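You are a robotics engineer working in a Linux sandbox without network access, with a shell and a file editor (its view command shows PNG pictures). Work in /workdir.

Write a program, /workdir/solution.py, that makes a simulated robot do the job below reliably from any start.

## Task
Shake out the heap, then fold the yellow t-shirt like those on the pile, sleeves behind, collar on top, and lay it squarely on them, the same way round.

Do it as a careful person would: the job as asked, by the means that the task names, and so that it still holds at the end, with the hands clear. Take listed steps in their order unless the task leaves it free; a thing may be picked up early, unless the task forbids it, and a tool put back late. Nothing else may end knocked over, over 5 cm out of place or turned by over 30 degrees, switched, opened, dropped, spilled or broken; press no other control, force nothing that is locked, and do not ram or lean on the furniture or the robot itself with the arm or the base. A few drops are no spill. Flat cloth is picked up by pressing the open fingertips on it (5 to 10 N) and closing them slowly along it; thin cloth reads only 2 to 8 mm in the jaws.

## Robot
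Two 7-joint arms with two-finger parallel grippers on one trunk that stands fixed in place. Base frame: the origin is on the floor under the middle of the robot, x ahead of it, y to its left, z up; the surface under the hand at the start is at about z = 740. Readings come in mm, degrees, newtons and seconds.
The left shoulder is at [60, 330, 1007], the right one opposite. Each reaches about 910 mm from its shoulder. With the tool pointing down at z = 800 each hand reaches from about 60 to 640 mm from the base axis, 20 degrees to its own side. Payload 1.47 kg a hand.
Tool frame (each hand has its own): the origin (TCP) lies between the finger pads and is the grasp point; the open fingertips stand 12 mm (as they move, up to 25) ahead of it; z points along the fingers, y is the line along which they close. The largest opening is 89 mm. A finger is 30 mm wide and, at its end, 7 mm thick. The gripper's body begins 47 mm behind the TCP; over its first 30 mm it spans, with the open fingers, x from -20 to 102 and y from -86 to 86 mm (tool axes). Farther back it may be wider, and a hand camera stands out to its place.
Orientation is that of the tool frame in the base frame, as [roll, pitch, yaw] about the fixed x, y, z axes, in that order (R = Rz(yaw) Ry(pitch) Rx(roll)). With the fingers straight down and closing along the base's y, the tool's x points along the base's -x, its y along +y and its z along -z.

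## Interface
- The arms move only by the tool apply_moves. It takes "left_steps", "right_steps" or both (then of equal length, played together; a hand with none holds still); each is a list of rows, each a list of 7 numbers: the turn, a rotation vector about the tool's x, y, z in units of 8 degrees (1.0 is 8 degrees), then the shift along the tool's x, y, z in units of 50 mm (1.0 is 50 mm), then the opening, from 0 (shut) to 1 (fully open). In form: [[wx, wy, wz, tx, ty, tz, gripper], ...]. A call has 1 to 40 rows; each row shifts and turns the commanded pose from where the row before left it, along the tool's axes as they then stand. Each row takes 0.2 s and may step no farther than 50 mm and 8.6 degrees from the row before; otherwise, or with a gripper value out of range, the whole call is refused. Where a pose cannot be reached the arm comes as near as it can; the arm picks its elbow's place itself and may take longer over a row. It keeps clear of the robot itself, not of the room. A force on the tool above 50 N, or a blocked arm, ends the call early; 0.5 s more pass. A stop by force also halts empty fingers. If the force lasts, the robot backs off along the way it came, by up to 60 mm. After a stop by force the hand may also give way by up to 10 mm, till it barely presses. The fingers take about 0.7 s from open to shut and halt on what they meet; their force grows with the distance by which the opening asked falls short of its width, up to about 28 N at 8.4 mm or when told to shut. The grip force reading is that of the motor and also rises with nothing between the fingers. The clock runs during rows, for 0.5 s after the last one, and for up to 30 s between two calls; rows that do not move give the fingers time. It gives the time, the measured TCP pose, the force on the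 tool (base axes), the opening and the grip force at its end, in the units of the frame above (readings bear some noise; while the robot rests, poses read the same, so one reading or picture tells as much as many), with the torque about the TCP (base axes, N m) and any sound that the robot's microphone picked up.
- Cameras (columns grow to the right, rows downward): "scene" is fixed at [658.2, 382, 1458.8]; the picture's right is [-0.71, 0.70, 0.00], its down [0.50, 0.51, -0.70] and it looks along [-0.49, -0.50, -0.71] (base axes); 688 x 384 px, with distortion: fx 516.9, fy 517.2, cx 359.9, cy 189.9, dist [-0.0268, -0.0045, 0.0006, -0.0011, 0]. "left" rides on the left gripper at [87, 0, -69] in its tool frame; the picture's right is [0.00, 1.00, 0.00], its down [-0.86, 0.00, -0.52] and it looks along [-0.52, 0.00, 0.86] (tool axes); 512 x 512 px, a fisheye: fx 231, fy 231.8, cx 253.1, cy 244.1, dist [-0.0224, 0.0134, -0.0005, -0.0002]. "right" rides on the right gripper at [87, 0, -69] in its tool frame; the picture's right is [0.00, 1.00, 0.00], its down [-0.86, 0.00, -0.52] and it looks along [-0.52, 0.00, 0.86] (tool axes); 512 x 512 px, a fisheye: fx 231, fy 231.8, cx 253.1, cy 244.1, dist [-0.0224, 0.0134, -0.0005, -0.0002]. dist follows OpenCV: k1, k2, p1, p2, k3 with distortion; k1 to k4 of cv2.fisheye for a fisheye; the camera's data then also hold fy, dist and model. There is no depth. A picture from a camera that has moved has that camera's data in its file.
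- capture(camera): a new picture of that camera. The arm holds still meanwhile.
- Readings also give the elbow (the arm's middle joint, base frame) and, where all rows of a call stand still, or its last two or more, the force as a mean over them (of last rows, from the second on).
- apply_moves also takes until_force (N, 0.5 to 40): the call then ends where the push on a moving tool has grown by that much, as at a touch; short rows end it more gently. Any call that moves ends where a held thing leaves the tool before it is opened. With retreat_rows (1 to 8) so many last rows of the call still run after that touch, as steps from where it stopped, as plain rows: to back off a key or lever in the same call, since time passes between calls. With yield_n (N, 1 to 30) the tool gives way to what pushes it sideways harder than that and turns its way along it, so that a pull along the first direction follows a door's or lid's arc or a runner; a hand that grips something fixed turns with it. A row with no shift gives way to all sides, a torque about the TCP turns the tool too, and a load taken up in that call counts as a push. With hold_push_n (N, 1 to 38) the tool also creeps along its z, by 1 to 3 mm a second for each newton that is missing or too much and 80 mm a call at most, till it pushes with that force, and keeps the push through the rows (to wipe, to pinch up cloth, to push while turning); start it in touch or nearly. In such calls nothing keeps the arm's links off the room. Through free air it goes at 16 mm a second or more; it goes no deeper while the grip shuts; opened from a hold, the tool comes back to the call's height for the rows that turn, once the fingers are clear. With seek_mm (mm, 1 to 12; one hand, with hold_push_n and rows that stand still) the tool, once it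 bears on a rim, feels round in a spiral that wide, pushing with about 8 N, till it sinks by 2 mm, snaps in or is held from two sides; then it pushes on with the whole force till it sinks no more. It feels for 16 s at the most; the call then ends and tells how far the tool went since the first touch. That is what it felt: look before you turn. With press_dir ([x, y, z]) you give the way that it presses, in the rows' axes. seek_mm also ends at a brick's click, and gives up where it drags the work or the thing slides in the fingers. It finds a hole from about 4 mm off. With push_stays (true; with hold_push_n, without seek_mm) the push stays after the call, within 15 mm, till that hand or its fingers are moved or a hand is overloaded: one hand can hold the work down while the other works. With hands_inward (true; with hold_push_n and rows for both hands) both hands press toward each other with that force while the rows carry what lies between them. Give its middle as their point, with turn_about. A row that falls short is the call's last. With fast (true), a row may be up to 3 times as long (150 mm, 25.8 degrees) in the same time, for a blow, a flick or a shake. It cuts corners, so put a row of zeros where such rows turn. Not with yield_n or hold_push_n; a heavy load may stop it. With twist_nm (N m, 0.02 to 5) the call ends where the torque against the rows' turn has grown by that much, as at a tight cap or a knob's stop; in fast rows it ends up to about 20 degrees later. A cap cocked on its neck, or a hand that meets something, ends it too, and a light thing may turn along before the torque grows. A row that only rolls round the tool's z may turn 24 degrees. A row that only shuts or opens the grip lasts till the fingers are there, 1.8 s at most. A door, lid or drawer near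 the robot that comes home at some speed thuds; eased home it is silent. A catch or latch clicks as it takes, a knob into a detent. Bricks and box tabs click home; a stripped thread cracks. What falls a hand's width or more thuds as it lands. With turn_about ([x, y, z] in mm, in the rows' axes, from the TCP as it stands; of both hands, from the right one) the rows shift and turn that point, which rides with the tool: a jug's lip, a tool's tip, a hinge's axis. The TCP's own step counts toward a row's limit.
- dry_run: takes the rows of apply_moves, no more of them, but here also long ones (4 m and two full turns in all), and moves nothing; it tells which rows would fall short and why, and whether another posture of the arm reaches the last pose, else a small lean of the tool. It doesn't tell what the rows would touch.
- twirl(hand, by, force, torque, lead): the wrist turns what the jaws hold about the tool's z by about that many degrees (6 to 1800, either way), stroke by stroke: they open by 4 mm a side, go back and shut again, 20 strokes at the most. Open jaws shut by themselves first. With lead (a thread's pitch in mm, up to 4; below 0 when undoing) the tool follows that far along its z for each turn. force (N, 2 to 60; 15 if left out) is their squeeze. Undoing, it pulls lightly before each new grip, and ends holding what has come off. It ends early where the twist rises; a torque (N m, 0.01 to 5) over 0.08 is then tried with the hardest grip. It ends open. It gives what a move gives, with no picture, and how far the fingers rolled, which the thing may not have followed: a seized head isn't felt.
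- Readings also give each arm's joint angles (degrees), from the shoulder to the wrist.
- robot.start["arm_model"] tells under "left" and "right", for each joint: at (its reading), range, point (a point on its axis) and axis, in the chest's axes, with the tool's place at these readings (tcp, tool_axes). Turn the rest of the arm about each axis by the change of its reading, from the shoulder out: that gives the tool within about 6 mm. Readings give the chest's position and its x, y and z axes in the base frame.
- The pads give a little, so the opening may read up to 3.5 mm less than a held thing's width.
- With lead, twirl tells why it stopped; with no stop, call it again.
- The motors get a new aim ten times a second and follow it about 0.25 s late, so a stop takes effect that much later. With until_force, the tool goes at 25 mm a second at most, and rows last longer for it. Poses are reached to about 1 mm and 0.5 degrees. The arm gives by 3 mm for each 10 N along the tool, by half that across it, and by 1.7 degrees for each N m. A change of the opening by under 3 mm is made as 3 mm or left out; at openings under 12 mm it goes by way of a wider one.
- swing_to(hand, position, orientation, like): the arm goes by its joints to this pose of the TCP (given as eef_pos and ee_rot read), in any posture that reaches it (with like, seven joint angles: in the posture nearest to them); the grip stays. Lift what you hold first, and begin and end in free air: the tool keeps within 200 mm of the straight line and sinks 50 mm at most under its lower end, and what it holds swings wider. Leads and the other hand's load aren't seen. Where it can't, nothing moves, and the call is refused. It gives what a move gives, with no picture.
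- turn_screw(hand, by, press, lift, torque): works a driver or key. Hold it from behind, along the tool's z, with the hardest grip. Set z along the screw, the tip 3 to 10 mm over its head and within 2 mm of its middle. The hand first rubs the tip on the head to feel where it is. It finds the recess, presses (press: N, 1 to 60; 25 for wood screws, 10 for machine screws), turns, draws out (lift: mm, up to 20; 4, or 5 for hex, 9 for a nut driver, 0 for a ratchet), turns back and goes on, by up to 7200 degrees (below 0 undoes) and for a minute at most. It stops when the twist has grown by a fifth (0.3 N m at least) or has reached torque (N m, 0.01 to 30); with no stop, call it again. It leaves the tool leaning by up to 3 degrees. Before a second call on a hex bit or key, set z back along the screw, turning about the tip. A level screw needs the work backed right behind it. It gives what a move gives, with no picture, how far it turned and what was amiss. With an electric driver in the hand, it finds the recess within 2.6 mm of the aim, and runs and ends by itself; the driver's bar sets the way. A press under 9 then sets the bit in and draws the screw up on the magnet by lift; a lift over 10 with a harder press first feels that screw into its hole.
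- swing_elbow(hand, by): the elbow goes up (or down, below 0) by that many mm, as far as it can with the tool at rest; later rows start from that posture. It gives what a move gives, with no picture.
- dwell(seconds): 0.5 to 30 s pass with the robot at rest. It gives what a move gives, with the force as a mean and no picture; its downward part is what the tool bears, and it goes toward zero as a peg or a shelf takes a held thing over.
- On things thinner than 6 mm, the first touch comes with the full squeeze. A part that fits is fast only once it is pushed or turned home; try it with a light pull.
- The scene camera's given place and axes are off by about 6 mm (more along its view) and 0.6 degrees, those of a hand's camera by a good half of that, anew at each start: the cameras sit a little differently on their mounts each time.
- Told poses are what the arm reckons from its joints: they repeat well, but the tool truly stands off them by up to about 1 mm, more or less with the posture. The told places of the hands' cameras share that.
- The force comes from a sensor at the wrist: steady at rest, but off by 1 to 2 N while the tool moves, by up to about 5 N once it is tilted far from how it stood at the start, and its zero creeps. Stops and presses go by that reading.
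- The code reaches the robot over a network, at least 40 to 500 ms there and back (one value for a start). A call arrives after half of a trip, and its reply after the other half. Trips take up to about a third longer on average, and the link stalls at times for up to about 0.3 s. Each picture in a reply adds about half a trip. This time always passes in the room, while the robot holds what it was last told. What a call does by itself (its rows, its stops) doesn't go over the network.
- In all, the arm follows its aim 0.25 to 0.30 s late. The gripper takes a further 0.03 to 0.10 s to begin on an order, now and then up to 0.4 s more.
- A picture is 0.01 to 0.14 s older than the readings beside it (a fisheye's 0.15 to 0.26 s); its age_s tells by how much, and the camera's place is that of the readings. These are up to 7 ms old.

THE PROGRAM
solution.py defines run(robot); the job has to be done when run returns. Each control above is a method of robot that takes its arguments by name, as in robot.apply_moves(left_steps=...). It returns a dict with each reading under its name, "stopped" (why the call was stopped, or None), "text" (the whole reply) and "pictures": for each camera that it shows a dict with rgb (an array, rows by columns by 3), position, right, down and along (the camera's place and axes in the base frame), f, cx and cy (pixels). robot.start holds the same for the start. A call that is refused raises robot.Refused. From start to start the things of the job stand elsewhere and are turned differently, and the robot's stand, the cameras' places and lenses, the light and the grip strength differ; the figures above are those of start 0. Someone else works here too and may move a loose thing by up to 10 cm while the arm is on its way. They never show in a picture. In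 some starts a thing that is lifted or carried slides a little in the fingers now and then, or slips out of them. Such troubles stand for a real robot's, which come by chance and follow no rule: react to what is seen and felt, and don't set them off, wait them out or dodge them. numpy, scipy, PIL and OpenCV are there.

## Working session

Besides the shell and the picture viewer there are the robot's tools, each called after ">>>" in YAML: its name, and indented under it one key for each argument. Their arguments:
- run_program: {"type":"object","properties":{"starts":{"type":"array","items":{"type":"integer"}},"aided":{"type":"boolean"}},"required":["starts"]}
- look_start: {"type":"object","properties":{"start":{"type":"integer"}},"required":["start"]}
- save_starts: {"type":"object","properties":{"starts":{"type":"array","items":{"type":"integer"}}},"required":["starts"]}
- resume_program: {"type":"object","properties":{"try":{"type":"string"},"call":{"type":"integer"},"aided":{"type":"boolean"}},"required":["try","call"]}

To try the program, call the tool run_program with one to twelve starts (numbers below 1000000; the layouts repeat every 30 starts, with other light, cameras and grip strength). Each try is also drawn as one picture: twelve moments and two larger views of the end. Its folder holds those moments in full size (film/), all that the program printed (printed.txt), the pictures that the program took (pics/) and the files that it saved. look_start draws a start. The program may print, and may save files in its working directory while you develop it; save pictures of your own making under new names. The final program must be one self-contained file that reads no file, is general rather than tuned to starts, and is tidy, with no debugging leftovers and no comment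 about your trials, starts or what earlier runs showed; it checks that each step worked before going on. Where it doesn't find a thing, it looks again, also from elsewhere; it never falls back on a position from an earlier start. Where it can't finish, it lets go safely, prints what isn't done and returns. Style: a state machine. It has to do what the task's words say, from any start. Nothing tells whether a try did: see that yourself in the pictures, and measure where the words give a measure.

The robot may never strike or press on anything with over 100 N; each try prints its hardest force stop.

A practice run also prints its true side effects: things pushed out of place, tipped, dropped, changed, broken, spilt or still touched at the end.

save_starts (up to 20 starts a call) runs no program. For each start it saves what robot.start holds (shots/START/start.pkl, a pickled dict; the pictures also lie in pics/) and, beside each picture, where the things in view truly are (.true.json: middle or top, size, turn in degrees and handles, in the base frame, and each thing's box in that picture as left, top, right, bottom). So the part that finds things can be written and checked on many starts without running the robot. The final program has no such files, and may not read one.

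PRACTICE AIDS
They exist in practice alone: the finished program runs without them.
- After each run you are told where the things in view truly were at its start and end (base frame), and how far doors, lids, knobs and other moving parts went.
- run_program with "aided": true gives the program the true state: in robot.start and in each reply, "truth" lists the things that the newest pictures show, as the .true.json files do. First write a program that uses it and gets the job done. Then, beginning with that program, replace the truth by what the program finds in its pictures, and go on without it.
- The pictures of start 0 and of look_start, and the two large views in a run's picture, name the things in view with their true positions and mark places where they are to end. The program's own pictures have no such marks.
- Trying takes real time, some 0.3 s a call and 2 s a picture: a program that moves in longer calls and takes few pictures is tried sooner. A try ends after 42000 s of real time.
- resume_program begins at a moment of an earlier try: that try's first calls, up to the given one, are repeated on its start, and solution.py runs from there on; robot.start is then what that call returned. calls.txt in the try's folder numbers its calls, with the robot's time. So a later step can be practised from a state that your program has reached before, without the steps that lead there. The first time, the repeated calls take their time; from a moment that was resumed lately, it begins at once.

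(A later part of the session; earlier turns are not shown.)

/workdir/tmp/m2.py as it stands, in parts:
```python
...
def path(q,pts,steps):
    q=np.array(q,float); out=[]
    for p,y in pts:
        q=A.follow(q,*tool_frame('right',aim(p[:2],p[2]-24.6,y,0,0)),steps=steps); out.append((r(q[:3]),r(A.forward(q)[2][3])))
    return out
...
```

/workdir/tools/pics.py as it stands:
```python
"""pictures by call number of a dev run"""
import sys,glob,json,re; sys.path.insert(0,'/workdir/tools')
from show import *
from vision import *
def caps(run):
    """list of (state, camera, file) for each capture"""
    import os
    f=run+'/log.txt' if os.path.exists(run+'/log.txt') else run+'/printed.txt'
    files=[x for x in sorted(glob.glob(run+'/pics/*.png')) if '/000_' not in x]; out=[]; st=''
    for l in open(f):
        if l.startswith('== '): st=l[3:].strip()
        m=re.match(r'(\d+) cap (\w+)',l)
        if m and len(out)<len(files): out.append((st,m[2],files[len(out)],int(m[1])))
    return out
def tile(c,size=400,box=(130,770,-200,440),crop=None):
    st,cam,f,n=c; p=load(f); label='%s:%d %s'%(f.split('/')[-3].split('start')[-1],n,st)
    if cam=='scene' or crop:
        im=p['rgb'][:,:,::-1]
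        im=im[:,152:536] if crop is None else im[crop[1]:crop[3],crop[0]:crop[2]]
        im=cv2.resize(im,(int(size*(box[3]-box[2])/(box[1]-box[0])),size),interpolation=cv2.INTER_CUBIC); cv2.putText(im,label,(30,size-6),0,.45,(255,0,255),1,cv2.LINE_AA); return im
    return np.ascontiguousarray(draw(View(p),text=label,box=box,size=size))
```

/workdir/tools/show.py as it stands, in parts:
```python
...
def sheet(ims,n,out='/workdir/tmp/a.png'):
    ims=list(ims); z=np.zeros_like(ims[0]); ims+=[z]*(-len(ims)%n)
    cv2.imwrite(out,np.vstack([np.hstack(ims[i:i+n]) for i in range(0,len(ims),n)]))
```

>>> run_program:
  starts: [12,13,14,15,16,17,18,19,20,21,22,23]
  aided: true

```text
start 12: the program ran to its end; ended at 230 s after 89 calls; force stops 2, the hardest at 85 N; side effects: none; picture: runs/010_start12/film.png
truly, at the start (base frame, mm): yellow t-shirt middle [396.0, 76.0, 772.0], its own corners (two of the hem, then the upper outer ends) [[317.0, 72.0, 741.0], [389.0, 80.0, 741.0], [445.0, -22.0, 741.0], [341.0, 153.0, 741.0]], the middle of its top edge [480.0, 54.0, 745.0], 21% lying open; folded green t-shirt middle [370.0, -237.0, 771.0], turned -104.0 degrees; folded blue t-shirt middle [380.0, -237.0, 750.0], turned -107.0 degrees; red towel middle [629.0, -296.0, 765.0], its own corners [[577.0, -316.0, 744.0], [630.0, -410.0, 743.0], [625.0, -278.0, 816.0], [676.0, -129.0, 741.0]], 20% lying open; stone caddy middle [625.0, 357.0, 751.0], turned -90.0 degrees; bamboo tray middle [373.0, 487.0, 751.0], turned -90.0 degrees; green soap bar middle [578.0, 497.0, 754.0], turned -82.0 degrees
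truly, at the end (base frame, mm): yellow t-shirt middle [313.0, 96.0, 748.0], its own corners (two of the hem, then the upper outer ends) [[277.0, 361.0, 741.0], [370.0, 187.0, 742.0], [299.0, -73.0, 755.0], [504.0, 131.0, 744.0]], the middle of its top edge [357.0, -81.0, 743.0], 55% lying open; bamboo tray middle [392.0, 467.0, 751.0], turned -105.0 degrees; green soap bar middle [584.0, 496.0, 754.0], turned -92.0 degrees; stone caddy middle [625.0, 357.0, 751.0], turned -90.0 degrees; folded green t-shirt middle [365.0, -239.0, 771.0], turned -102.0 degrees; sink stopper middle [583.0, 587.0, 757.0], turned -90.0 degrees; brown starter box lid flap middle [361.0, 719.0, 741.0], turned to 0.0 degrees (shut 90.0, open 0.0); folded blue t-shirt middle [380.0, -238.0, 750.0], turned -106.0 degrees; wooden pot brush middle [663.0, 492.0, 774.0], turned -90.0 degrees; red towel middle [629.0, -296.0, 765.0], its own corners [[577.0, -316.0, 744.0], [630.0, -410.0, 743.0], [625.0, -278.0, 816.0], [676.0, -129.0, 741.0]], 20% lying open; amber soap bottle middle [668.0, 577.0, 787.0], turned -90.0 degrees; steel pourer middle [728.0, 437.0, 761.0], turned -90.0 degrees; brown starter box right lid wing middle [257.0, 801.0, 741.0], turned to 0.0 degrees (shut 90.0, open 0.0)
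truly, parts that move: brown starter box lid flap turns from 90 (shut) to 0 (open) degrees: 0 at the start, 0 to 0 on the way, 0 at the end; brown starter box right lid wing turns from 90 (shut) to 0 (open) degrees: 0 at the start, 0 to 0 on the way, 0 at the end; brown starter box lid turns from 90 (shut) to 0 (open) degrees: -0 at the start, -0 to -0 on the way, -0 at the end
sta so to rec so to rec rec so to rec to

start 13: the program ran to its end; ended at 237 s after 94 calls; force stops 0; side effects: kid tee is still touched; picture: runs/010_start13/film.png
truly, at the start (base frame, mm): yellow t-shirt middle [390.0, 58.0, 772.0], its own corners (two of the hem, then the upper outer ends) [[469.0, 63.0, 741.0], [397.0, 54.0, 741.0], [341.0, 156.0, 741.0], [445.0, -19.0, 741.0]], the middle of its top edge [306.0, 80.0, 745.0], 21% lying open; folded green t-shirt middle [397.0, -242.0, 771.0], turned -120.0 degrees; folded blue t-shirt middle [405.0, -239.0, 750.0], turned -122.0 degrees; red towel middle [630.0, -296.0, 765.0], its own corners [[577.0, -316.0, 744.0], [630.0, -410.0, 743.0], [625.0, -278.0, 816.0], [676.0, -128.0, 741.0]], 20% lying open; bamboo tray middle [373.0, 487.0, 751.0], turned -90.0 degrees; stone caddy middle [624.0, 357.0, 751.0], turned -90.0 degrees
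truly, at the end (base frame, mm): yellow t-shirt middle [326.0, 98.0, 746.0], its own corners (two of the hem, then the upper outer ends) [[477.0, 232.0, 742.0], [283.0, 355.0, 749.0], [445.0, 75.0, 743.0], [435.0, -84.0, 746.0]], the middle of its top edge [240.0, -81.0, 741.0], 58% lying open; folded green t-shirt middle [397.0, -242.0, 771.0], turned -120.0 degrees; folded blue t-shirt middle [405.0, -239.0, 750.0], turned -122.0 degrees; bamboo tray middle [366.0, 484.0, 751.0], turned -88.0 degrees; red towel middle [630.0, -296.0, 765.0], its own corners [[577.0, -316.0, 744.0], [630.0, -410.0, 743.0], [625.0, -278.0, 816.0], [676.0, -128.0, 741.0]], 20% lying open
truly, parts that move: brown starter box lid flap turns from 90 (shut) to 0 (open) degrees: 0 at the start, 0 to 0 on the way, 0 at the end; brown starter box right lid wing turns from 90 (shut) to 0 (open) degrees: 0 at the start, 0 to 0 on the way, 0 at the end; brown starter box lid turns from 90 (shut) to 0 (open) degrees: -0 at the start, -0 to -0 on the way, -0 at the end
sta so so to so rec so so so TIME

start 14: the program ran to its end; ended at 237 s after 90 calls; force stops 0; side effects: kid tee is still touched; picture: runs/010_start14/film.png
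truly, at the start (base frame, mm): yellow t-shirt middle [390.0, 58.0, 772.0], its own corners (two of the hem, then the upper outer ends) [[469.0, 63.0, 741.0], [397.0, 54.0, 741.0], [341.0, 156.0, 741.0], [445.0, -19.0, 741.0]], the middle of its top edge [306.0, 80.0, 745.0], 21% lying open; folded green t-shirt middle [379.0, -296.0, 771.0], turned -102.0 degrees; folded blue t-shirt middle [389.0, -297.0, 750.0], turned -104.0 degrees; stone caddy middle [624.0, 357.0, 751.0], turned -90.0 degrees; red towel middle [630.0, -296.0, 765.0], its own corners [[577.0, -316.0, 744.0], [630.0, -410.0, 743.0], [625.0, -278.0, 816.0], [676.0, -128.0, 741.0]], 20% lying open; green soap bar middle [578.0, 497.0, 754.0], turned -82.0 degrees; bamboo tray middle [373.0, 487.0, 751.0], turned -90.0 degrees; wooden pot brush middle [663.0, 492.0, 774.0], turned -90.0 degrees; steel pourer middle [728.0, 437.0, 761.0], turned -90.0 degrees; sink stopper middle [583.0, 587.0, 757.0], turned -90.0 degrees; amber soap bottle middle [668.0, 577.0, 787.0], turned -90.0 degrees
truly, at the end (base frame, mm): yellow t-shirt middle [446.0, 209.0, 989.0], its own corners (two of the hem, then the upper outer ends) [[467.0, 185.0, 1258.0], [464.0, 152.0, 971.0], [436.0, 181.0, 769.0], [418.0, 212.0, 941.0]], the middle of its top edge [367.0, 199.0, 840.0], 11% lying open; bamboo tray middle [373.0, 487.0, 751.0], turned -90.0 degrees
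truly, parts that move: brown starter box lid flap turns from 90 (shut) to 0 (open) degrees: 0 at the start, 0 to 0 on the way, 0 at the end
sta so to so so so so TIME

start 15: the program ran to its end; ended at 131 s after 50 calls; force stops 1, the hardest at 50 N; side effects: towel tray is still touched; kid tee is still touched; picture: runs/010_start15/film.png
truly, at the start (base frame, mm): yellow t-shirt middle [390.0, 58.0, 772.0], its own corners (two of the hem, then the upper outer ends) [[469.0, 63.0, 741.0], [397.0, 54.0, 741.0], [341.0, 156.0, 741.0], [445.0, -19.0, 741.0]], the middle of its top edge [306.0, 80.0, 745.0], 21% lying open; folded green t-shirt middle [398.0, -346.0, 771.0], turned -81.0 degrees; folded blue t-shirt middle [410.0, -335.0, 750.0], turned -84.0 degrees; red towel middle [630.0, -296.0, 765.0], its own corners [[577.0, -316.0, 744.0], [630.0, -410.0, 743.0], [625.0, -278.0, 816.0], [676.0, -128.0, 741.0]], 20% lying open; stone caddy middle [624.0, 357.0, 751.0], turned -90.0 degrees; bamboo tray middle [373.0, 487.0, 751.0], turned -90.0 degrees; green soap bar middle [578.0, 497.0, 754.0], turned -82.0 degrees
truly, at the end (base frame, mm): yellow t-shirt middle [381.0, 131.0, 749.0], its own corners (two of the hem, then the upper outer ends) [[440.0, 356.0, 753.0], [386.0, 258.0, 762.0], [380.0, -56.0, 747.0], [581.0, 80.0, 745.0]], the middle of its top edge [350.0, -25.0, 742.0], 57% lying open; bamboo tray middle [384.0, 490.0, 751.0], turned -98.0 degrees; stone caddy middle [624.0, 357.0, 751.0], turned -90.0 degrees; green soap bar middle [578.0, 497.0, 754.0], turned -82.0 degrees; wooden pot brush middle [663.0, 492.0, 774.0], turned -90.0 degrees; sink stopper middle [583.0, 587.0, 757.0], turned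 -90.0 degrees; steel pourer middle [728.0, 437.0, 761.0], turned -90.0 degrees; amber soap bottle middle [668.0, 577.0, 787.0], turned -90.0 degrees; brown starter box lid flap middle [361.0, 719.0, 741.0], turned to 0.0 degrees (shut 90.0, open 0.0); folded green t-shirt middle [398.0, -346.0, 771.0], turned -81.0 degrees; folded blue t-shirt middle [410.0, -335.0, 750.0], turned -84.0 degrees; cleaner sample middle [548.0, 750.0, 749.0], turned -92.0 degrees; caddy leaflet middle [877.0, 437.0, 873.0], turned -90.0 degrees; red towel middle [630.0, -296.0, 765.0], its own corners [[577.0, -316.0, 744.0], [630.0, -410.0, 743.0], [625.0, -278.0, 816.0], [676.0, -128.0, 741.0]], 20% lying open; brown starter box left lid wing middle [465.0, 801.0, 741.0], turned to 0.0 degrees (shut 90.0, open 0.0)
truly, parts that move: brown starter box lid flap turns from 90 (shut) to 0 (open) degrees: 0 at the start, 0 to 0 on the way, 0 at the end; brown starter box right lid wing turns from 90 (shut) to 0 (open) degrees: 0 at the start, 0 to 0 on the way, 0 at the end; brown starter box left lid wing turns from 90 (shut) to 0 (open) degrees: 0 at the start, 0 to 0 on the way, 0 at the end
sta so to rec rec to rec to rec to

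start 16: the program ran to its end; ended at 236 s after 99 calls; force stops 0; side effects: none; picture: runs/010_start16/film.png
truly, at the start (base frame, mm): yellow t-shirt middle [390.0, 58.0, 772.0], its own corners (two of the hem, then the upper outer ends) [[469.0, 63.0, 741.0], [397.0, 54.0, 741.0], [341.0, 156.0, 741.0], [445.0, -19.0, 741.0]], the middle of its top edge [306.0, 80.0, 745.0], 21% lying open; red towel middle [630.0, -296.0, 765.0], its own corners [[577.0, -316.0, 744.0], [630.0, -410.0, 743.0], [625.0, -278.0, 816.0], [676.0, -128.0, 741.0]], 20% lying open; folded green t-shirt middle [395.0, -367.0, 771.0], turned -81.0 degrees; folded blue t-shirt middle [407.0, -355.0, 750.0], turned -83.0 degrees; stone caddy middle [624.0, 357.0, 751.0], turned -90.0 degrees; bamboo tray middle [373.0, 487.0, 751.0], turned -90.0 degrees
truly, at the end (base frame, mm): yellow t-shirt middle [333.0, 70.0, 748.0], its own corners (two of the hem, then the upper outer ends) [[310.0, 340.0, 746.0], [486.0, 143.0, 744.0], [309.0, -131.0, 748.0], [495.0, 94.0, 748.0]], the middle of its top edge [321.0, -94.0, 742.0], 50% lying open; folded green t-shirt middle [395.0, -367.0, 771.0], turned -81.0 degrees; folded blue t-shirt middle [407.0, -355.0, 750.0], turned -83.0 degrees; red towel middle [630.0, -296.0, 765.0], its own corners [[577.0, -316.0, 744.0], [630.0, -410.0, 743.0], [625.0, -278.0, 816.0], [676.0, -128.0, 741.0]], 20% lying open
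truly, parts that move: brown starter box lid flap turns from 90 (shut) to 0 (open) degrees: 0 at the start, 0 to 0 on the way, 0 at the end
sta so so to to to rec rec so so TIME

start 17: the program ran to its end; ended at 237 s after 93 calls; force stops 0; side effects: kid tee is still touched; picture: runs/010_start17/film.png
truly, at the start (base frame, mm): yellow t-shirt middle [390.0, 58.0, 772.0], its own corners (two of the hem, then the upper outer ends) [[469.0, 62.0, 741.0], [397.0, 54.0, 741.0], [341.0, 156.0, 741.0], [445.0, -19.0, 741.0]], the middle of its top edge [306.0, 80.0, 745.0], 21% lying open; folded green t-shirt middle [371.0, -333.0, 771.0], turned -69.0 degrees; folded blue t-shirt middle [379.0, -325.0, 750.0], turned -71.0 degrees; bamboo tray middle [373.0, 487.0, 751.0], turned -90.0 degrees; stone caddy middle [625.0, 357.0, 751.0], turned -90.0 degrees
truly, at the end (base frame, mm): yellow t-shirt middle [384.0, 98.0, 749.0], its own corners (two of the hem, then the upper outer ends) [[477.0, 306.0, 741.0], [314.0, 310.0, 745.0], [454.0, 10.0, 768.0], [490.0, -32.0, 741.0]], the middle of its top edge [300.0, -81.0, 742.0], 56% lying open; stone caddy middle [625.0, 357.0, 751.0], turned -90.0 degrees; green soap bar middle [578.0, 497.0, 754.0], turned -82.0 degrees; bamboo tray middle [363.0, 492.0, 751.0], turned -91.0 degrees; wooden pot brush middle [663.0, 492.0, 774.0], turned -90.0 degrees; steel pourer middle [728.0, 437.0, 761.0], turned -90.0 degrees; sink stopper middle [583.0, 587.0, 757.0], turned -90.0 degrees; red towel middle [629.0, -296.0, 765.0], its own corners [[577.0, -316.0, 744.0], [630.0, -410.0, 743.0], [625.0, -278.0, 816.0], [676.0, -129.0, 741.0]], 20% lying open; amber soap bottle middle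 [668.0, 577.0, 787.0], turned -90.0 degrees; folded blue t-shirt middle [379.0, -325.0, 750.0], turned -71.0 degrees; folded green t-shirt middle [371.0, -333.0, 771.0], turned -69.0 degrees; brown starter box lid flap middle [361.0, 719.0, 741.0], turned to 0.0 degrees (shut 90.0, open 0.0)
truly, parts that move: brown starter box lid flap turns from 90 (shut) to 0 (open) degrees: 0 at the start, 0 to 0 on the way, 0 at the end
sta so to to rec rec to to to to TIME

start 18: the program ran to its end; ended at 236 s after 88 calls; force stops 1, the hardest at 164 N; side effects: none; picture: runs/010_start18/film.png
truly, at the start (base frame, mm): yellow t-shirt middle [396.0, 76.0, 772.0], its own corners (two of the hem, then the upper outer ends) [[317.0, 72.0, 741.0], [389.0, 80.0, 741.0], [445.0, -22.0, 741.0], [341.0, 153.0, 741.0]], the middle of its top edge [480.0, 54.0, 745.0], 21% lying open; red towel middle [629.0, -296.0, 765.0], its own corners [[577.0, -316.0, 744.0], [630.0, -410.0, 743.0], [625.0, -278.0, 816.0], [676.0, -129.0, 741.0]], 20% lying open; folded green t-shirt middle [359.0, -386.0, 771.0], turned -89.0 degrees; folded blue t-shirt middle [369.0, -382.0, 750.0], turned -92.0 degrees; stone caddy middle [625.0, 357.0, 751.0], turned -90.0 degrees; bamboo tray middle [373.0, 487.0, 751.0], turned -90.0 degrees
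truly, at the end (base frame, mm): yellow t-shirt middle [370.0, 91.0, 747.0], its own corners (two of the hem, then the upper outer ends) [[297.0, 316.0, 748.0], [451.0, 307.0, 742.0], [515.0, 7.0, 741.0], [430.0, -6.0, 759.0]], the middle of its top edge [335.0, -107.0, 742.0], 63% lying open; folded green t-shirt middle [359.0, -386.0, 771.0], turned -89.0 degrees; folded blue t-shirt middle [369.0, -382.0, 750.0], turned -92.0 degrees; red towel middle [629.0, -296.0, 765.0], its own corners [[577.0, -316.0, 744.0], [630.0, -410.0, 743.0], [625.0, -278.0, 816.0], [676.0, -129.0, 741.0]], 20% lying open
truly, parts that move: brown starter box lid flap turns from 90 (shut) to 0 (open) degrees: 0 at the start, 0 to 0 on the way, 0 at the end; brown starter box right lid wing turns from 90 (shut) to 0 (open) degrees: 0 at the start, 0 to 0 on the way, 0 at the end
sta so to to to rec rec to to TIME

start 19: the program ran to its end; ended at 241 s after 87 calls; force stops 2, the hardest at 135 N; side effects: kid tee is still touched; picture: runs/010_start19/film.png
truly, at the start (base frame, mm): yellow t-shirt middle [396.0, 76.0, 772.0], its own corners (two of the hem, then the upper outer ends) [[317.0, 72.0, 741.0], [389.0, 80.0, 741.0], [445.0, -22.0, 741.0], [341.0, 153.0, 741.0]], the middle of its top edge [480.0, 54.0, 745.0], 21% lying open; stone caddy middle [625.0, 357.0, 751.0], turned -90.0 degrees; bamboo tray middle [373.0, 487.0, 751.0], turned -90.0 degrees; folded green t-shirt middle [371.0, -354.0, 771.0], turned -107.0 degrees; green soap bar middle [578.0, 497.0, 754.0], turned -82.0 degrees; folded blue t-shirt middle [381.0, -352.0, 750.0], turned -110.0 degrees; red towel middle [629.0, -296.0, 765.0], its own corners [[577.0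, -316.0, 744.0], [630.0, -410.0, 743.0], [625.0, -278.0, 816.0], [676.0, -129.0, 741.0]], 20% lying open; wooden pot brush middle [663.0, 492.0, 774.0], turned -90.0 degrees; steel pourer middle [728.0, 437.0, 761.0], turned -90.0 degrees; sink stopper middle [583.0, 587.0, 757.0], turned -90.0 degrees; amber soap bottle middle [668.0, 577.0, 787.0], turned -90.0 degrees
truly, at the end (base frame, mm): yellow t-shirt middle [308.0, 89.0, 754.0], its own corners (two of the hem, then the upper outer ends) [[317.0, -19.0, 757.0], [454.0, -14.0, 749.0], [313.0, 294.0, 754.0], [326.0, -90.0, 748.0]], the middle of its top edge [330.0, 173.0, 762.0], 38% lying open; bamboo tray middle [368.0, 462.0, 751.0], turned -92.0 degrees; folded green t-shirt middle [371.0, -354.0, 771.0], turned -107.0 degrees; folded blue t-shirt middle [381.0, -352.0, 750.0], turned -110.0 degrees; stone caddy middle [625.0, 357.0, 751.0], turned -90.0 degrees; green soap bar middle [578.0, 497.0, 754.0], turned -82.0 degrees; wooden pot brush middle [663.0, 492.0, 774.0], turned -90.0 degrees; sink stopper middle [583.0, 587.0, 757.0], turned -90.0 degrees; red towel middle [629.0, -296.0, 765.0], its own corners [[577.0, -316.0, 744.0], [630.0, -410.0, 743.0], [625.0, -278.0, 816.0], [676.0, -129.0, 741.0]], 20% lying open
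truly, parts that move: brown starter box lid flap turns from 90 (shut) to 0 (open) degrees: 0 at the start, 0 to 0 on the way, 0 at the end
sta so to rec to rec to rec so so so TIME

start 20: the program ran to its end; ended at 239 s after 96 calls; force stops 0; side effects: kid tee is still touched; picture: runs/010_start20/film.png
truly, at the start (base frame, mm): yellow t-shirt middle [396.0, 76.0, 772.0], its own corners (two of the hem, then the upper outer ends) [[317.0, 72.0, 741.0], [389.0, 80.0, 741.0], [445.0, -22.0, 741.0], [341.0, 153.0, 741.0]], the middle of its top edge [480.0, 54.0, 745.0], 21% lying open; folded green t-shirt middle [351.0, -287.0, 771.0], turned -98.0 degrees; folded blue t-shirt middle [361.0, -291.0, 750.0], turned -101.0 degrees; red towel middle [629.0, -296.0, 765.0], its own corners [[577.0, -316.0, 744.0], [630.0, -410.0, 743.0], [625.0, -278.0, 816.0], [676.0, -129.0, 741.0]], 20% lying open; stone caddy middle [625.0, 357.0, 751.0], turned -90.0 degrees; bamboo tray middle [373.0, 487.0, 751.0], turned -90.0 degrees
truly, at the end (base frame, mm): yellow t-shirt middle [345.0, 100.0, 749.0], its own corners (two of the hem, then the upper outer ends) [[476.0, 108.0, 758.0], [318.0, 336.0, 748.0], [503.0, 217.0, 750.0], [226.0, -135.0, 760.0]], the middle of its top edge [426.0, -26.0, 745.0], 54% lying open; bamboo tray middle [373.0, 487.0, 751.0], turned -90.0 degrees; folded green t-shirt middle [351.0, -287.0, 771.0], turned -98.0 degrees; folded blue t-shirt middle [361.0, -291.0, 750.0], turned -101.0 degrees; green soap bar middle [578.0, 497.0, 754.0], turned -82.0 degrees; stone caddy middle [625.0, 357.0, 751.0], turned -90.0 degrees; sink stopper middle [583.0, 587.0, 757.0], turned -90.0 degrees; wooden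 pot brush middle [663.0, 492.0, 774.0], turned -90.0 degrees; brown starter box lid flap middle [361.0, 719.0, 741.0], turned to 0.0 degrees (shut 90.0, open 0.0); red towel middle [629.0, -296.0, 765.0], its own corners [[577.0, -316.0, 744.0], [630.0, -410.0, 743.0], [625.0, -278.0, 816.0], [676.0, -129.0, 741.0]], 20% lying open; amber soap bottle middle [668.0, 577.0, 787.0], turned -90.0 degrees
truly, parts that move: brown starter box lid flap turns from 90 (shut) to 0 (open) degrees: 0 at the start, 0 to 0 on the way, 0 at the end
sta so so so so to so TIME

start 21: the program ran to its end; ended at 114 s after 47 calls; force stops 3, the hardest at 82 N; side effects: towel tray is still touched; kid tee is still touched; picture: runs/010_start21/film.png
truly, at the start (base frame, mm): yellow t-shirt middle [390.0, 58.0, 772.0], its own corners (two of the hem, then the upper outer ends) [[469.0, 62.0, 741.0], [397.0, 54.0, 741.0], [341.0, 156.0, 741.0], [445.0, -19.0, 741.0]], the middle of its top edge [306.0, 80.0, 745.0], 21% lying open; red towel middle [629.0, -296.0, 765.0], its own corners [[577.0, -316.0, 744.0], [630.0, -410.0, 743.0], [625.0, -278.0, 816.0], [676.0, -129.0, 741.0]], 20% lying open; folded green t-shirt middle [393.0, -358.0, 771.0], turned -68.0 degrees; folded blue t-shirt middle [401.0, -349.0, 750.0], turned -71.0 degrees; bamboo tray middle [373.0, 487.0, 751.0], turned -90.0 degrees; stone caddy middle [625.0, 357.0, 751.0], turned -90.0 degrees
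truly, at the end (base frame, mm): yellow t-shirt middle [395.0, 127.0, 749.0], its own corners (two of the hem, then the upper outer ends) [[474.0, 354.0, 741.0], [388.0, 260.0, 764.0], [356.0, -74.0, 745.0], [598.0, 86.0, 746.0]], the middle of its top edge [369.0, -36.0, 742.0], 58% lying open; stone caddy middle [625.0, 357.0, 751.0], turned -90.0 degrees; bamboo tray middle [371.0, 488.0, 751.0], turned -91.0 degrees; green soap bar middle [578.0, 497.0, 754.0], turned -82.0 degrees; wooden pot brush middle [663.0, 492.0, 774.0], turned -90.0 degrees; sink stopper middle [583.0, 587.0, 757.0], turned -90.0 degrees; steel pourer middle [728.0, 437.0, 761.0], turned -90.0 degrees; amber soap bottle middle [668.0, 577.0, 787.0], turned -90.0 degrees; brown starter box lid flap middle [361.0, 719.0, 741.0], turned to 0.0 degrees (shut 90.0, open 0.0); folded green t-shirt middle [393.0, -358.0, 771.0], turned -68.0 degrees; cleaner sample middle [548.0, 750.0, 749.0], turned -92.0 degrees; caddy leaflet middle [877.0, 437.0, 873.0], turned -90.0 degrees; folded blue t-shirt middle [401.0, -349.0, 750.0], turned -71.0 degrees; red towel middle [629.0, -296.0, 765.0], its own corners [[577.0, -316.0, 744.0], [630.0, -410.0, 743.0], [625.0, -278.0, 816.0], [676.0, -129.0, 741.0]], 20% lying open; brown starter box left lid wing middle [465.0, 801.0, 741.0], turned to 0.0 degrees (shut 90.0, open 0.0)
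truly, parts that move: brown starter box lid flap turns from 90 (shut) to 0 (open) degrees: 0 at the start, 0 to 0 on the way, 0 at the end; brown starter box right lid wing turns from 90 (shut) to 0 (open) degrees: 0 at the start, 0 to 0 on the way, 0 at the end; brown starter box left lid wing turns from 90 (shut) to 0 (open) degrees: 0 at the start, 0 to 0 on the way, 0 at the end
sta so to rec rec to rec to rec to

start 22: the program ran to its end; ended at 238 s after 88 calls; force stops 0; side effects: kid tee is still touched; picture: runs/010_start22/film.png
truly, at the start (base frame, mm): yellow t-shirt middle [396.0, 76.0, 772.0], its own corners (two of the hem, then the upper outer ends) [[317.0, 72.0, 741.0], [389.0, 80.0, 741.0], [445.0, -22.0, 741.0], [341.0, 153.0, 741.0]], the middle of its top edge [480.0, 54.0, 745.0], 21% lying open; bamboo tray middle [373.0, 487.0, 751.0], turned -90.0 degrees; stone caddy middle [625.0, 357.0, 751.0], turned -90.0 degrees; green soap bar middle [578.0, 497.0, 754.0], turned -82.0 degrees; wooden pot brush middle [663.0, 492.0, 774.0], turned -90.0 degrees; sink stopper middle [583.0, 587.0, 757.0], turned -90.0 degrees; steel pourer middle [728.0, 437.0, 761.0], turned -90.0 degrees; folded green t-shirt middle [385.0, -344.0, 771.0], turned -67.0 degrees; amber soap bottle middle [668.0, 577.0, 787.0], turned -90.0 degrees; folded blue t-shirt middle [393.0, -337.0, 750.0], turned -70.0 degrees
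truly, at the end (base frame, mm): yellow t-shirt middle [345.0, 82.0, 747.0], its own corners (two of the hem, then the upper outer ends) [[376.0, 306.0, 759.0], [436.0, 299.0, 743.0], [506.0, -41.0, 745.0], [441.0, -37.0, 754.0]], the middle of its top edge [250.0, -98.0, 752.0], 56% lying open; bamboo tray middle [373.0, 487.0, 751.0], turned -90.0 degrees; folded blue t-shirt middle [393.0, -337.0, 750.0], turned -70.0 degrees; folded green t-shirt middle [385.0, -344.0, 771.0], turned -67.0 degrees; stone caddy middle [625.0, 357.0, 751.0], turned -90.0 degrees; green soap bar middle [578.0, 497.0, 754.0], turned -82.0 degrees; sink stopper middle [583.0, 587.0, 757.0], turned -90.0 degrees; wooden pot brush middle [663.0, 492.0, 774.0], turned -90.0 degrees; red towel middle [629.0, -296.0, 765.0], its own corners [[577.0, -316.0, 744.0], [630.0, -410.0, 743.0], [625.0, -278.0, 816.0], [676.0, -129.0, 741.0]], 20% lying open; brown starter box lid flap middle [361.0, 719.0, 741.0], turned to 0.0 degrees (shut 90.0, open 0.0)
truly, parts that move: brown starter box lid flap turns from 90 (shut) to 0 (open) degrees: 0 at the start, 0 to 0 on the way, 0 at the end
sta so so to so so rec so TIME

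start 23: the program ran to its end; ended at 79 s after 39 calls; force stops 5, the hardest at 112 N; side effects: towel tray is still touched; kid tee is still touched; picture: runs/010_start23/film.png
truly, at the start (base frame, mm): yellow t-shirt middle [396.0, 76.0, 772.0], its own corners (two of the hem, then the upper outer ends) [[317.0, 72.0, 741.0], [389.0, 80.0, 741.0], [445.0, -22.0, 741.0], [341.0, 153.0, 741.0]], the middle of its top edge [480.0, 54.0, 745.0], 21% lying open; stone caddy middle [624.0, 357.0, 751.0], turned -90.0 degrees; bamboo tray middle [373.0, 487.0, 751.0], turned -90.0 degrees; green soap bar middle [578.0, 497.0, 754.0], turned -82.0 degrees; folded green t-shirt middle [384.0, -230.0, 771.0], turned -86.0 degrees; folded blue t-shirt middle [396.0, -224.0, 750.0], turned -88.0 degrees; wooden pot brush middle [663.0, 492.0, 774.0], turned -90.0 degrees; sink stopper middle [583.0, 587.0, 757.0], turned -90.0 degrees; steel pourer middle [728.0, 437.0, 761.0], turned -90.0 degrees; amber soap bottle middle [668.0, 577.0, 787.0], turned -90.0 degrees
truly, at the end (base frame, mm): yellow t-shirt middle [350.0, 106.0, 746.0], its own corners (two of the hem, then the upper outer ends) [[289.0, 361.0, 773.0], [390.0, 150.0, 742.0], [250.0, -114.0, 757.0], [566.0, 181.0, 745.0]], the middle of its top edge [444.0, -46.0, 742.0], 70% lying open; bamboo tray middle [373.0, 486.0, 751.0], turned -90.0 degrees; green soap bar middle [578.0, 497.0, 754.0], turned -82.0 degrees; stone caddy middle [624.0, 357.0, 751.0], turned -90.0 degrees; folded green t-shirt middle [384.0, -230.0, 771.0], turned -86.0 degrees; folded blue t-shirt middle [396.0, -224.0, 750.0], turned -88.0 degrees; brown starter box lid flap middle [361.0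, 719.0, 741.0], turned to 0.0 degrees (shut 90.0, open 0.0); sink stopper middle [583.0, 587.0, 757.0], turned -90.0 degrees; wooden pot brush middle [663.0, 492.0, 774.0], turned -90.0 degrees; red towel middle [630.0, -296.0, 765.0], its own corners [[577.0, -316.0, 744.0], [630.0, -410.0, 743.0], [625.0, -278.0, 816.0], [676.0, -128.0, 741.0]], 20% lying open; amber soap bottle middle [668.0, 577.0, 787.0], turned -90.0 degrees
truly, parts that move: brown starter box lid flap turns from 90 (shut) to 0 (open) degrees: 0 at the start, 0 to 0 on the way, 0 at the end; brown starter box right lid wing turns from 90 (shut) to 0 (open) degrees: 0 at the start, 0 to 0 on the way, 0 at the end; brown starter box lid turns from 90 (shut) to 0 (open) degrees: -0 at the start, -0 to -0 on the way, -0 at the end
sta so to rec to rec to rec to rec to
```

```bash
cd /workdir; for n in 12 15 18 19 21 23; do echo "#### $n"; grep -n -B2 -A1 -E "MISHAP" runs/010_start$n/log.txt | grep -v "^--" | cut -c1-230 | head -14; done
```

```text
#### 12
38-25 ap8 t=69.9 l[326,357,771] F[0,-1,7] g25.6|r[503,45,767] F[-1,0,7] g3.2 m[149,188,80]  
39-26 ap10 t=71.7 l[359,349,963] F[0,0,0] g0.0|r[505,30,950] F[0,0,-1] g3.2 m[142,142,14] stopped in row 5 (left hand): the held thing left  
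40:MISHAP the cloth slipped out of a hand
41-== recover
84-     T [[485, 363, 979], [452, 351, 1208], [395, -13, 1242], [411, 160, 813], [379, 17, 1007]] 0.18 1256.0
85-59 ap27 t=159.4 l[260,381,788] F[3,-7,27] g2.3|r[250,27,779] F[0,0,0] g2.9 m[147,116,8]  
86:MISHAP a move ended early
87-== recover
88-60 ap1 t=160.5 l[257,383,836] F[0,0,-1] g2.3|r[250,28,839] F[0,0,0] g2.9 m[151,130,20]  
89:MISHAP a move ended early
90-== recover
123-== turn_over
124-84 ap6 t=221.7 l[294,358,788] F[-2,0,4] g32.4|r[420,-200,1125] F[0,0,0] g32.4 m[270,98,8] stopped in row 6 (left hand): the force on the too 
125:MISHAP a move ended early
#### 15
43-     T [[493, 332, 950], [462, 305, 1218], [389, -9, 1257], [408, 105, 821], [349, -7, 1043]] 0.14 1263.0
44-30 ap29 t=92.9 l[268,355,789] F[6,-7,30] g3.2|r[249,36,780] F[0,0,1] g2.9 m[116,118,8]  
45:MISHAP a move ended early
46-== recover
47-31 ap1 t=93.8 l[262,356,835] F[0,-2,0] g3.2|r[249,36,839] F[0,1,0] g2.9 m[123,134,20]  
48:MISHAP a move ended early
49-== recover
63-41 ap8 t=116.6 l[438,357,773] F[0,0,1] g24.5|r[444,9,768] F[0,-1,2] g23.0 m[163,167,62] stopped in row 4 (left hand): the held thing left  
64-42 ap9 t=117.8 l[438,357,857] F[0,0,0] g0.0|r[444,9,855] F[1,0,0] g0.0 m[161,128,34] stopped in row 2 (left hand): the held thing left  
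65:MISHAP the cloth slipped out of a hand
66-== recover
73-== turn_over
74-46 ap6 t=124.3 l[445,356,788] F[0,0,0] g32.8|r[420,-201,1125] F[0,0,0] g32.8 m[271,94,34] stopped in row 6 (left hand): the force on the too 
75:MISHAP a move ended early
#### 18
79-     T [[461, 317, 1254], [450, 334, 1000], [396, 130, 824], [401, -35, 1233], [395, -32, 1008]] 0.14 1265.0
80-56 ap28 t=159.0 l[260,360,790] F[2,-6,22] g2.8|r[250,20,778] F[0,1,0] g2.8 m[136,115,8]  
81:MISHAP a move ended early
82-== recover
83-57 ap1 t=160.1 l[258,361,839] F[1,-1,0] g2.8|r[250,20,838] F[0,1,0] g2.8 m[148,128,20]  
84-58 ap3 t=161.6 l[356,270,794] F[0,-2,0] g2.8|r[358,-70,794] F[0,1,0] g2.8 m[136,124,17]  
85:MISHAP a move ended early
86-== recover
#### 19
35-22 ap6 t=51.6 l[296,334,779] F[-1,0,4] g31.8|r[419,-200,1125] F[0,0,0] g32.5 m[265,90,8] stopped in row 6 (left hand): the force on the too 
36-23 ap8 t=59.4 l[298,334,767] F[-2,-1,12] g1.0|r[419,-200,1124] F[0,0,0] g32.5 m[468,90,8]  
37:MISHAP a pinch took no cloth
38-== recover
45-== turn_over
46-27 ap6 t=67.1 l[302,340,786] F[-1,0,3] g33.6|r[420,-200,1124] F[0,0,0] g32.5 m[265,90,8] stopped in row 6 (left hand): the force on the too 
47:MISHAP a move ended early
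48-== recover
59-34 ap8 t=99.5 l[308,339,772] F[-1,0,6] g24.8|r[505,9,767] F[0,0,6] g3.1 m[183,173,74]  
60-35 ap10 t=103.0 l[514,314,1227] F[0,0,0] g0.0|r[515,-69,1156] F[0,0,0] g3.1 m[175,131,13]  
61:MISHAP the cloth slipped out of a hand
62-== recover
#### 21
43-     T [[488, 346, 940], [460, 309, 1221], [380, -25, 1255], [392, 89, 811], [361, -26, 1044]] 0.13 1262.0
44-30 ap29 t=83.7 l[268,357,789] F[5,-6,26] g3.2|r[250,33,778] F[0,0,0] g2.9 m[119,116,8]  
45:MISHAP a move ended early
46-== recover
47-31 ap1 t=84.7 l[264,358,836] F[0,0,0] g3.6|r[251,34,838] F[0,0,0] g2.9 m[123,133,20]  
48:MISHAP a move ended early
49-== recover
59-== turn_over
60-38 ap6 t=97.8 l[476,361,787] F[-1,0,3] g30.8|r[419,-200,1126] F[0,0,0] g31.6 m[271,93,41] stopped in row 6 (left hand): the force on the too 
61:MISHAP a move ended early
62-== recover
70-== turn_over
71-43 ap6 t=106.7 l[476,362,787] F[-1,0,4] g31.6|r[420,-200,1125] F[0,0,0] g31.6 m[271,93,41] stopped in row 6 (left hand): the force on the too 
72:MISHAP a move ended early
#### 23
34-== turn_over
35-22 ap6 t=51.9 l[287,351,785] F[1,-1,4] g35.5|r[419,-200,1124] F[0,0,0] g30.7 m[267,89,8] stopped in row 6 (left hand): the force on the too 
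36:MISHAP a move ended early
37-== recover
44-== turn_over
45-26 ap6 t=57.8 l[286,351,786] F[0,0,5] g32.0|r[420,-199,1125] F[0,0,0] g30.7 m[266,89,8] stopped in row 6 (left hand): the force on the too 
46:MISHAP a move ended early
47-== recover
54-== turn_over
55-30 ap6 t=64.6 l[283,354,785] F[0,0,4] g33.3|r[420,-200,1125] F[0,0,0] g32.0 m[267,90,8] stopped in row 6 (left hand): the force on the too 
56:MISHAP a move ended early
57-== recover
64-== turn_over
65-34 ap6 t=71.4 l[282,352,785] F[0,0,3] g32.3|r[420,-200,1125] F[0,0,0] g30.4 m[268,89,8] stopped in row 6 (left hand): the force on the too 
```

```bash
cd /workdir && cat tools/show.py; python - <<'E'
import sys; sys.path.insert(0,'tools')
from pics import *
ims=[]
for n in (12,13,14,15):
    C=[c for c in caps(f'runs/010_start{n}') if c[1]!='right']
    row=[tile(c,270) for c in C[1:9]]
    row+= [np.zeros_like(row[0])]*(8-len(row))
    ims+=row
sheet(ims,8)
E
```

```text
import sys; sys.path.insert(0,'/workdir/src'); sys.path.insert(0,'/workdir/tools')
import numpy as np, cv2, json
def load(f):
    p=json.load(open(f[:-4]+'.json')); p['rgb']=cv2.imread(f)[:,:,::-1].copy(); return p
def draw(view,polys=(),pts=(),text='',box=(130,770,-200,440),size=480):
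    im=np.clip(view.rgb*200,0,255).astype('u1')*view.seen[...,None]
    k=size/(box[1]-box[0]); W=int((box[3]-box[2])*k)
    def px(p): p=np.asarray(p,float); return np.stack([(box[3]-p[...,1])*k,(box[1]-p[...,0])*k],-1)
    c,r=np.meshgrid(np.arange(W),np.arange(size))
    X=box[1]-r/k; Y=box[3]-c/k
    im=cv2.remap(im,((Y-view.ORIGIN[1])/view.CELL).astype('f4'),((X-view.ORIGIN[0])/view.CELL).astype('f4'),cv2.INTER_CUBIC)
    for x in range(200,800,100):
        r=int((box[1]-x)*k)
        if 0<=r<size: im[r,::8]=(0,255,255); cv2.putText(im,str(x),(2,r-2),0,.35,(0,255,255),1)
    for y in range(-500,500,100):
        c=int((box[3]-y)*k)
        if 0<=c<W: im[::8,c]=(0,255,255); cv2.putText(im,str(y),(c+2,10),0,.35,(0,255,255),1)
    for p,col in polys: cv2.polylines(im,[np.round(px(p)*8).astype('i4')],True,col,1,cv2.LINE_AA,3)
    for p,col in pts: cv2.circle(im,tuple(np.round(px(p)).astype(int).tolist()),3,col,-1)
    for i,t in enumerate(text.split('\n')[::-1]): cv2.putText(im,t,(30,size-6-14*i),0,.45,(255,0,255),1,cv2.LINE_AA)
    return im[:,:,::-1]
def sheet(ims,n,out='/workdir/tmp/a.png'):
    ims=list(ims); z=np.zeros_like(ims[0]); ims+=[z]*(-len(ims)%n)
    cv2.imwrite(out,np.vstack([np.hstack(ims[i:i+n]) for i in range(0,len(ims),n)]))
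```

View /workdir/tmp/a.png

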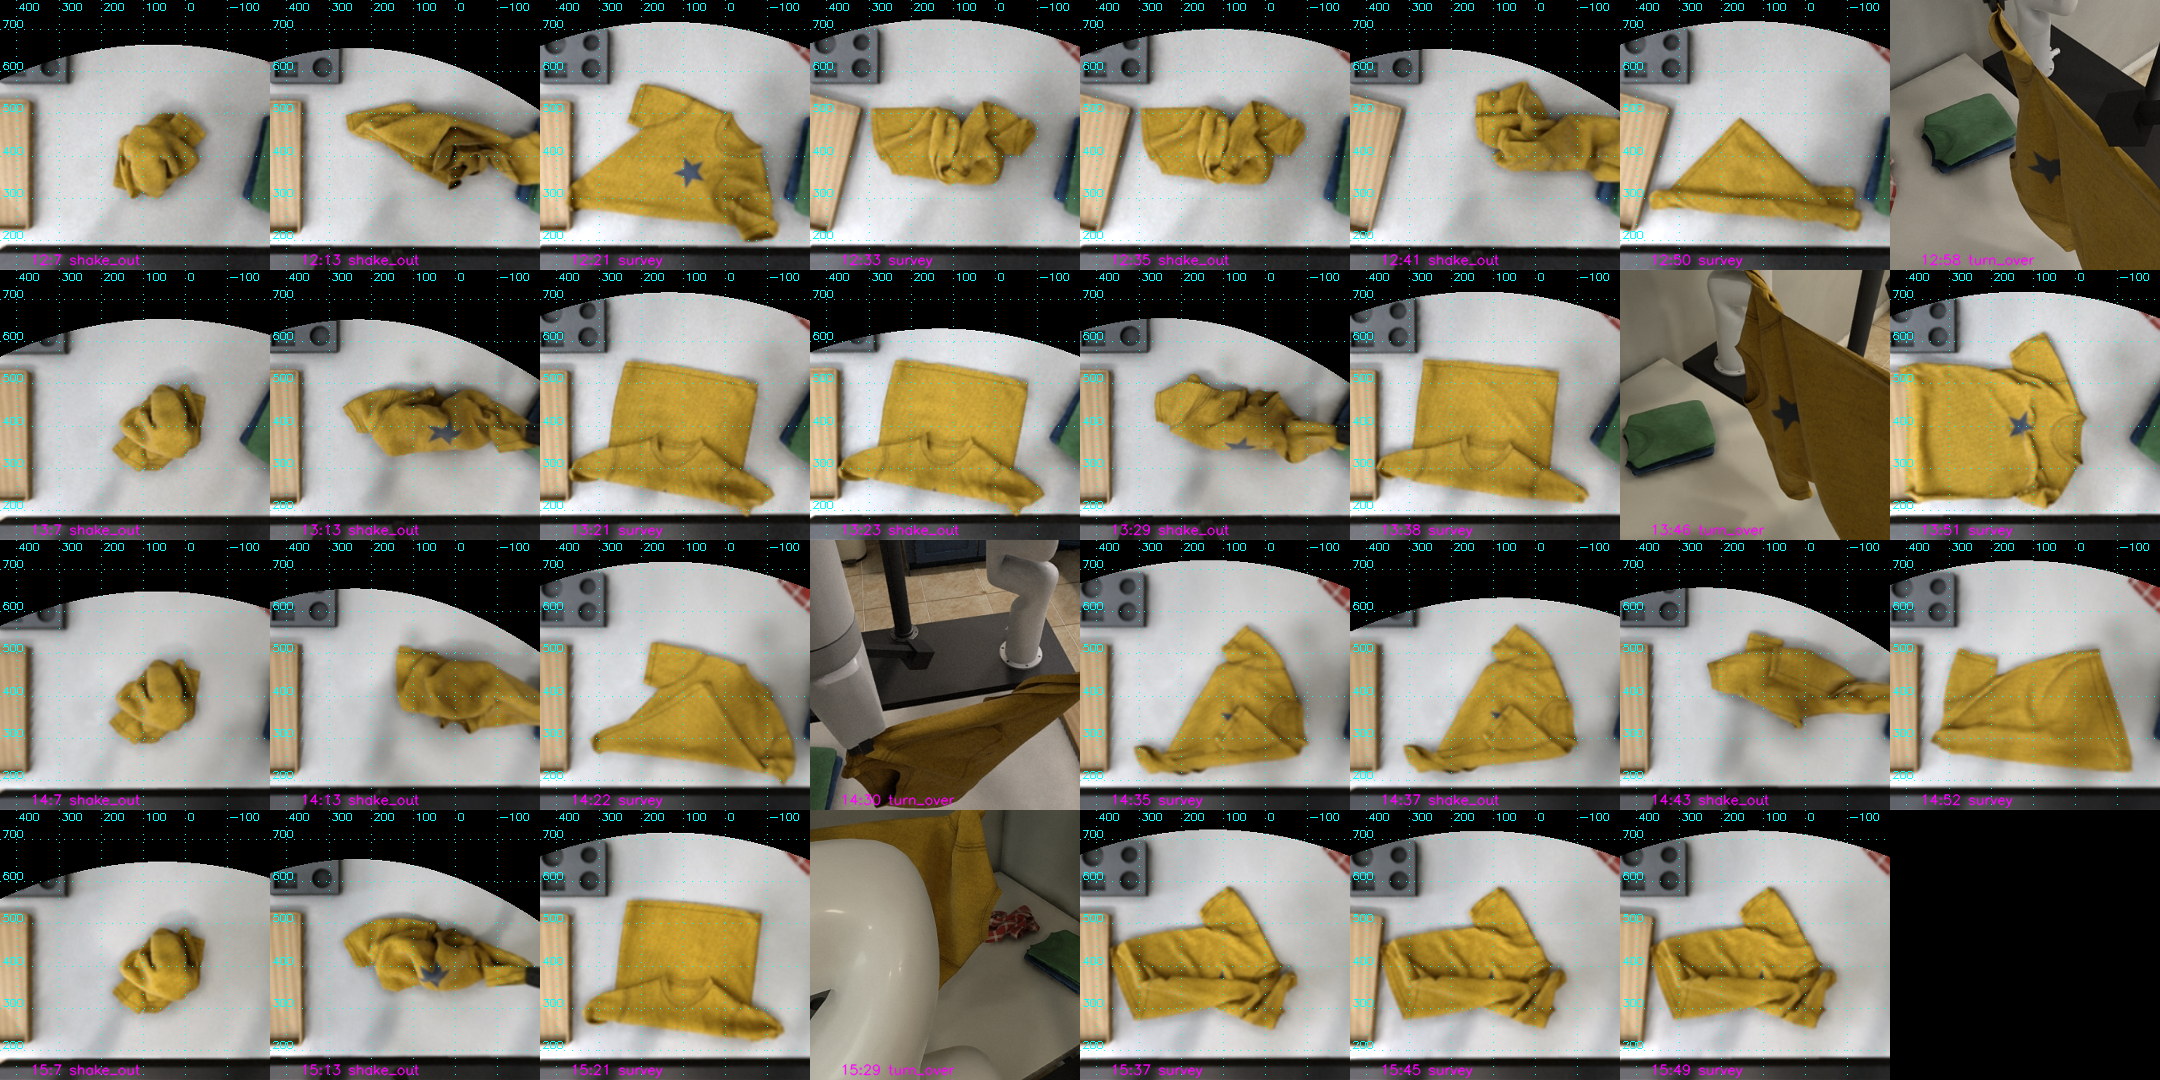

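```bash
cd /workdir && python - <<'E'
import sys; sys.path.insert(0,'tools')
from pics import *
for name,ns in (('a',(16,17,18,19)),('b',(20,21,22,23))):
  ims=[]
  for n in ns:
    C=[c for c in caps(f'runs/010_start{n}') if c[1]=='left'][2:]
    C=[c for i,c in enumerate(C) if not (c[0]=='shake_out' and i+1<len(C) and C[i+1][0]=='shake_out')]
    row=[tile(c,270) for c in C[:8]]
    row+= [np.zeros_like(row[0])]*(8-len(row))
    ims+=row
  sheet(ims,8,f'tmp/{name}.png')
E
```

```text
(no output)
```

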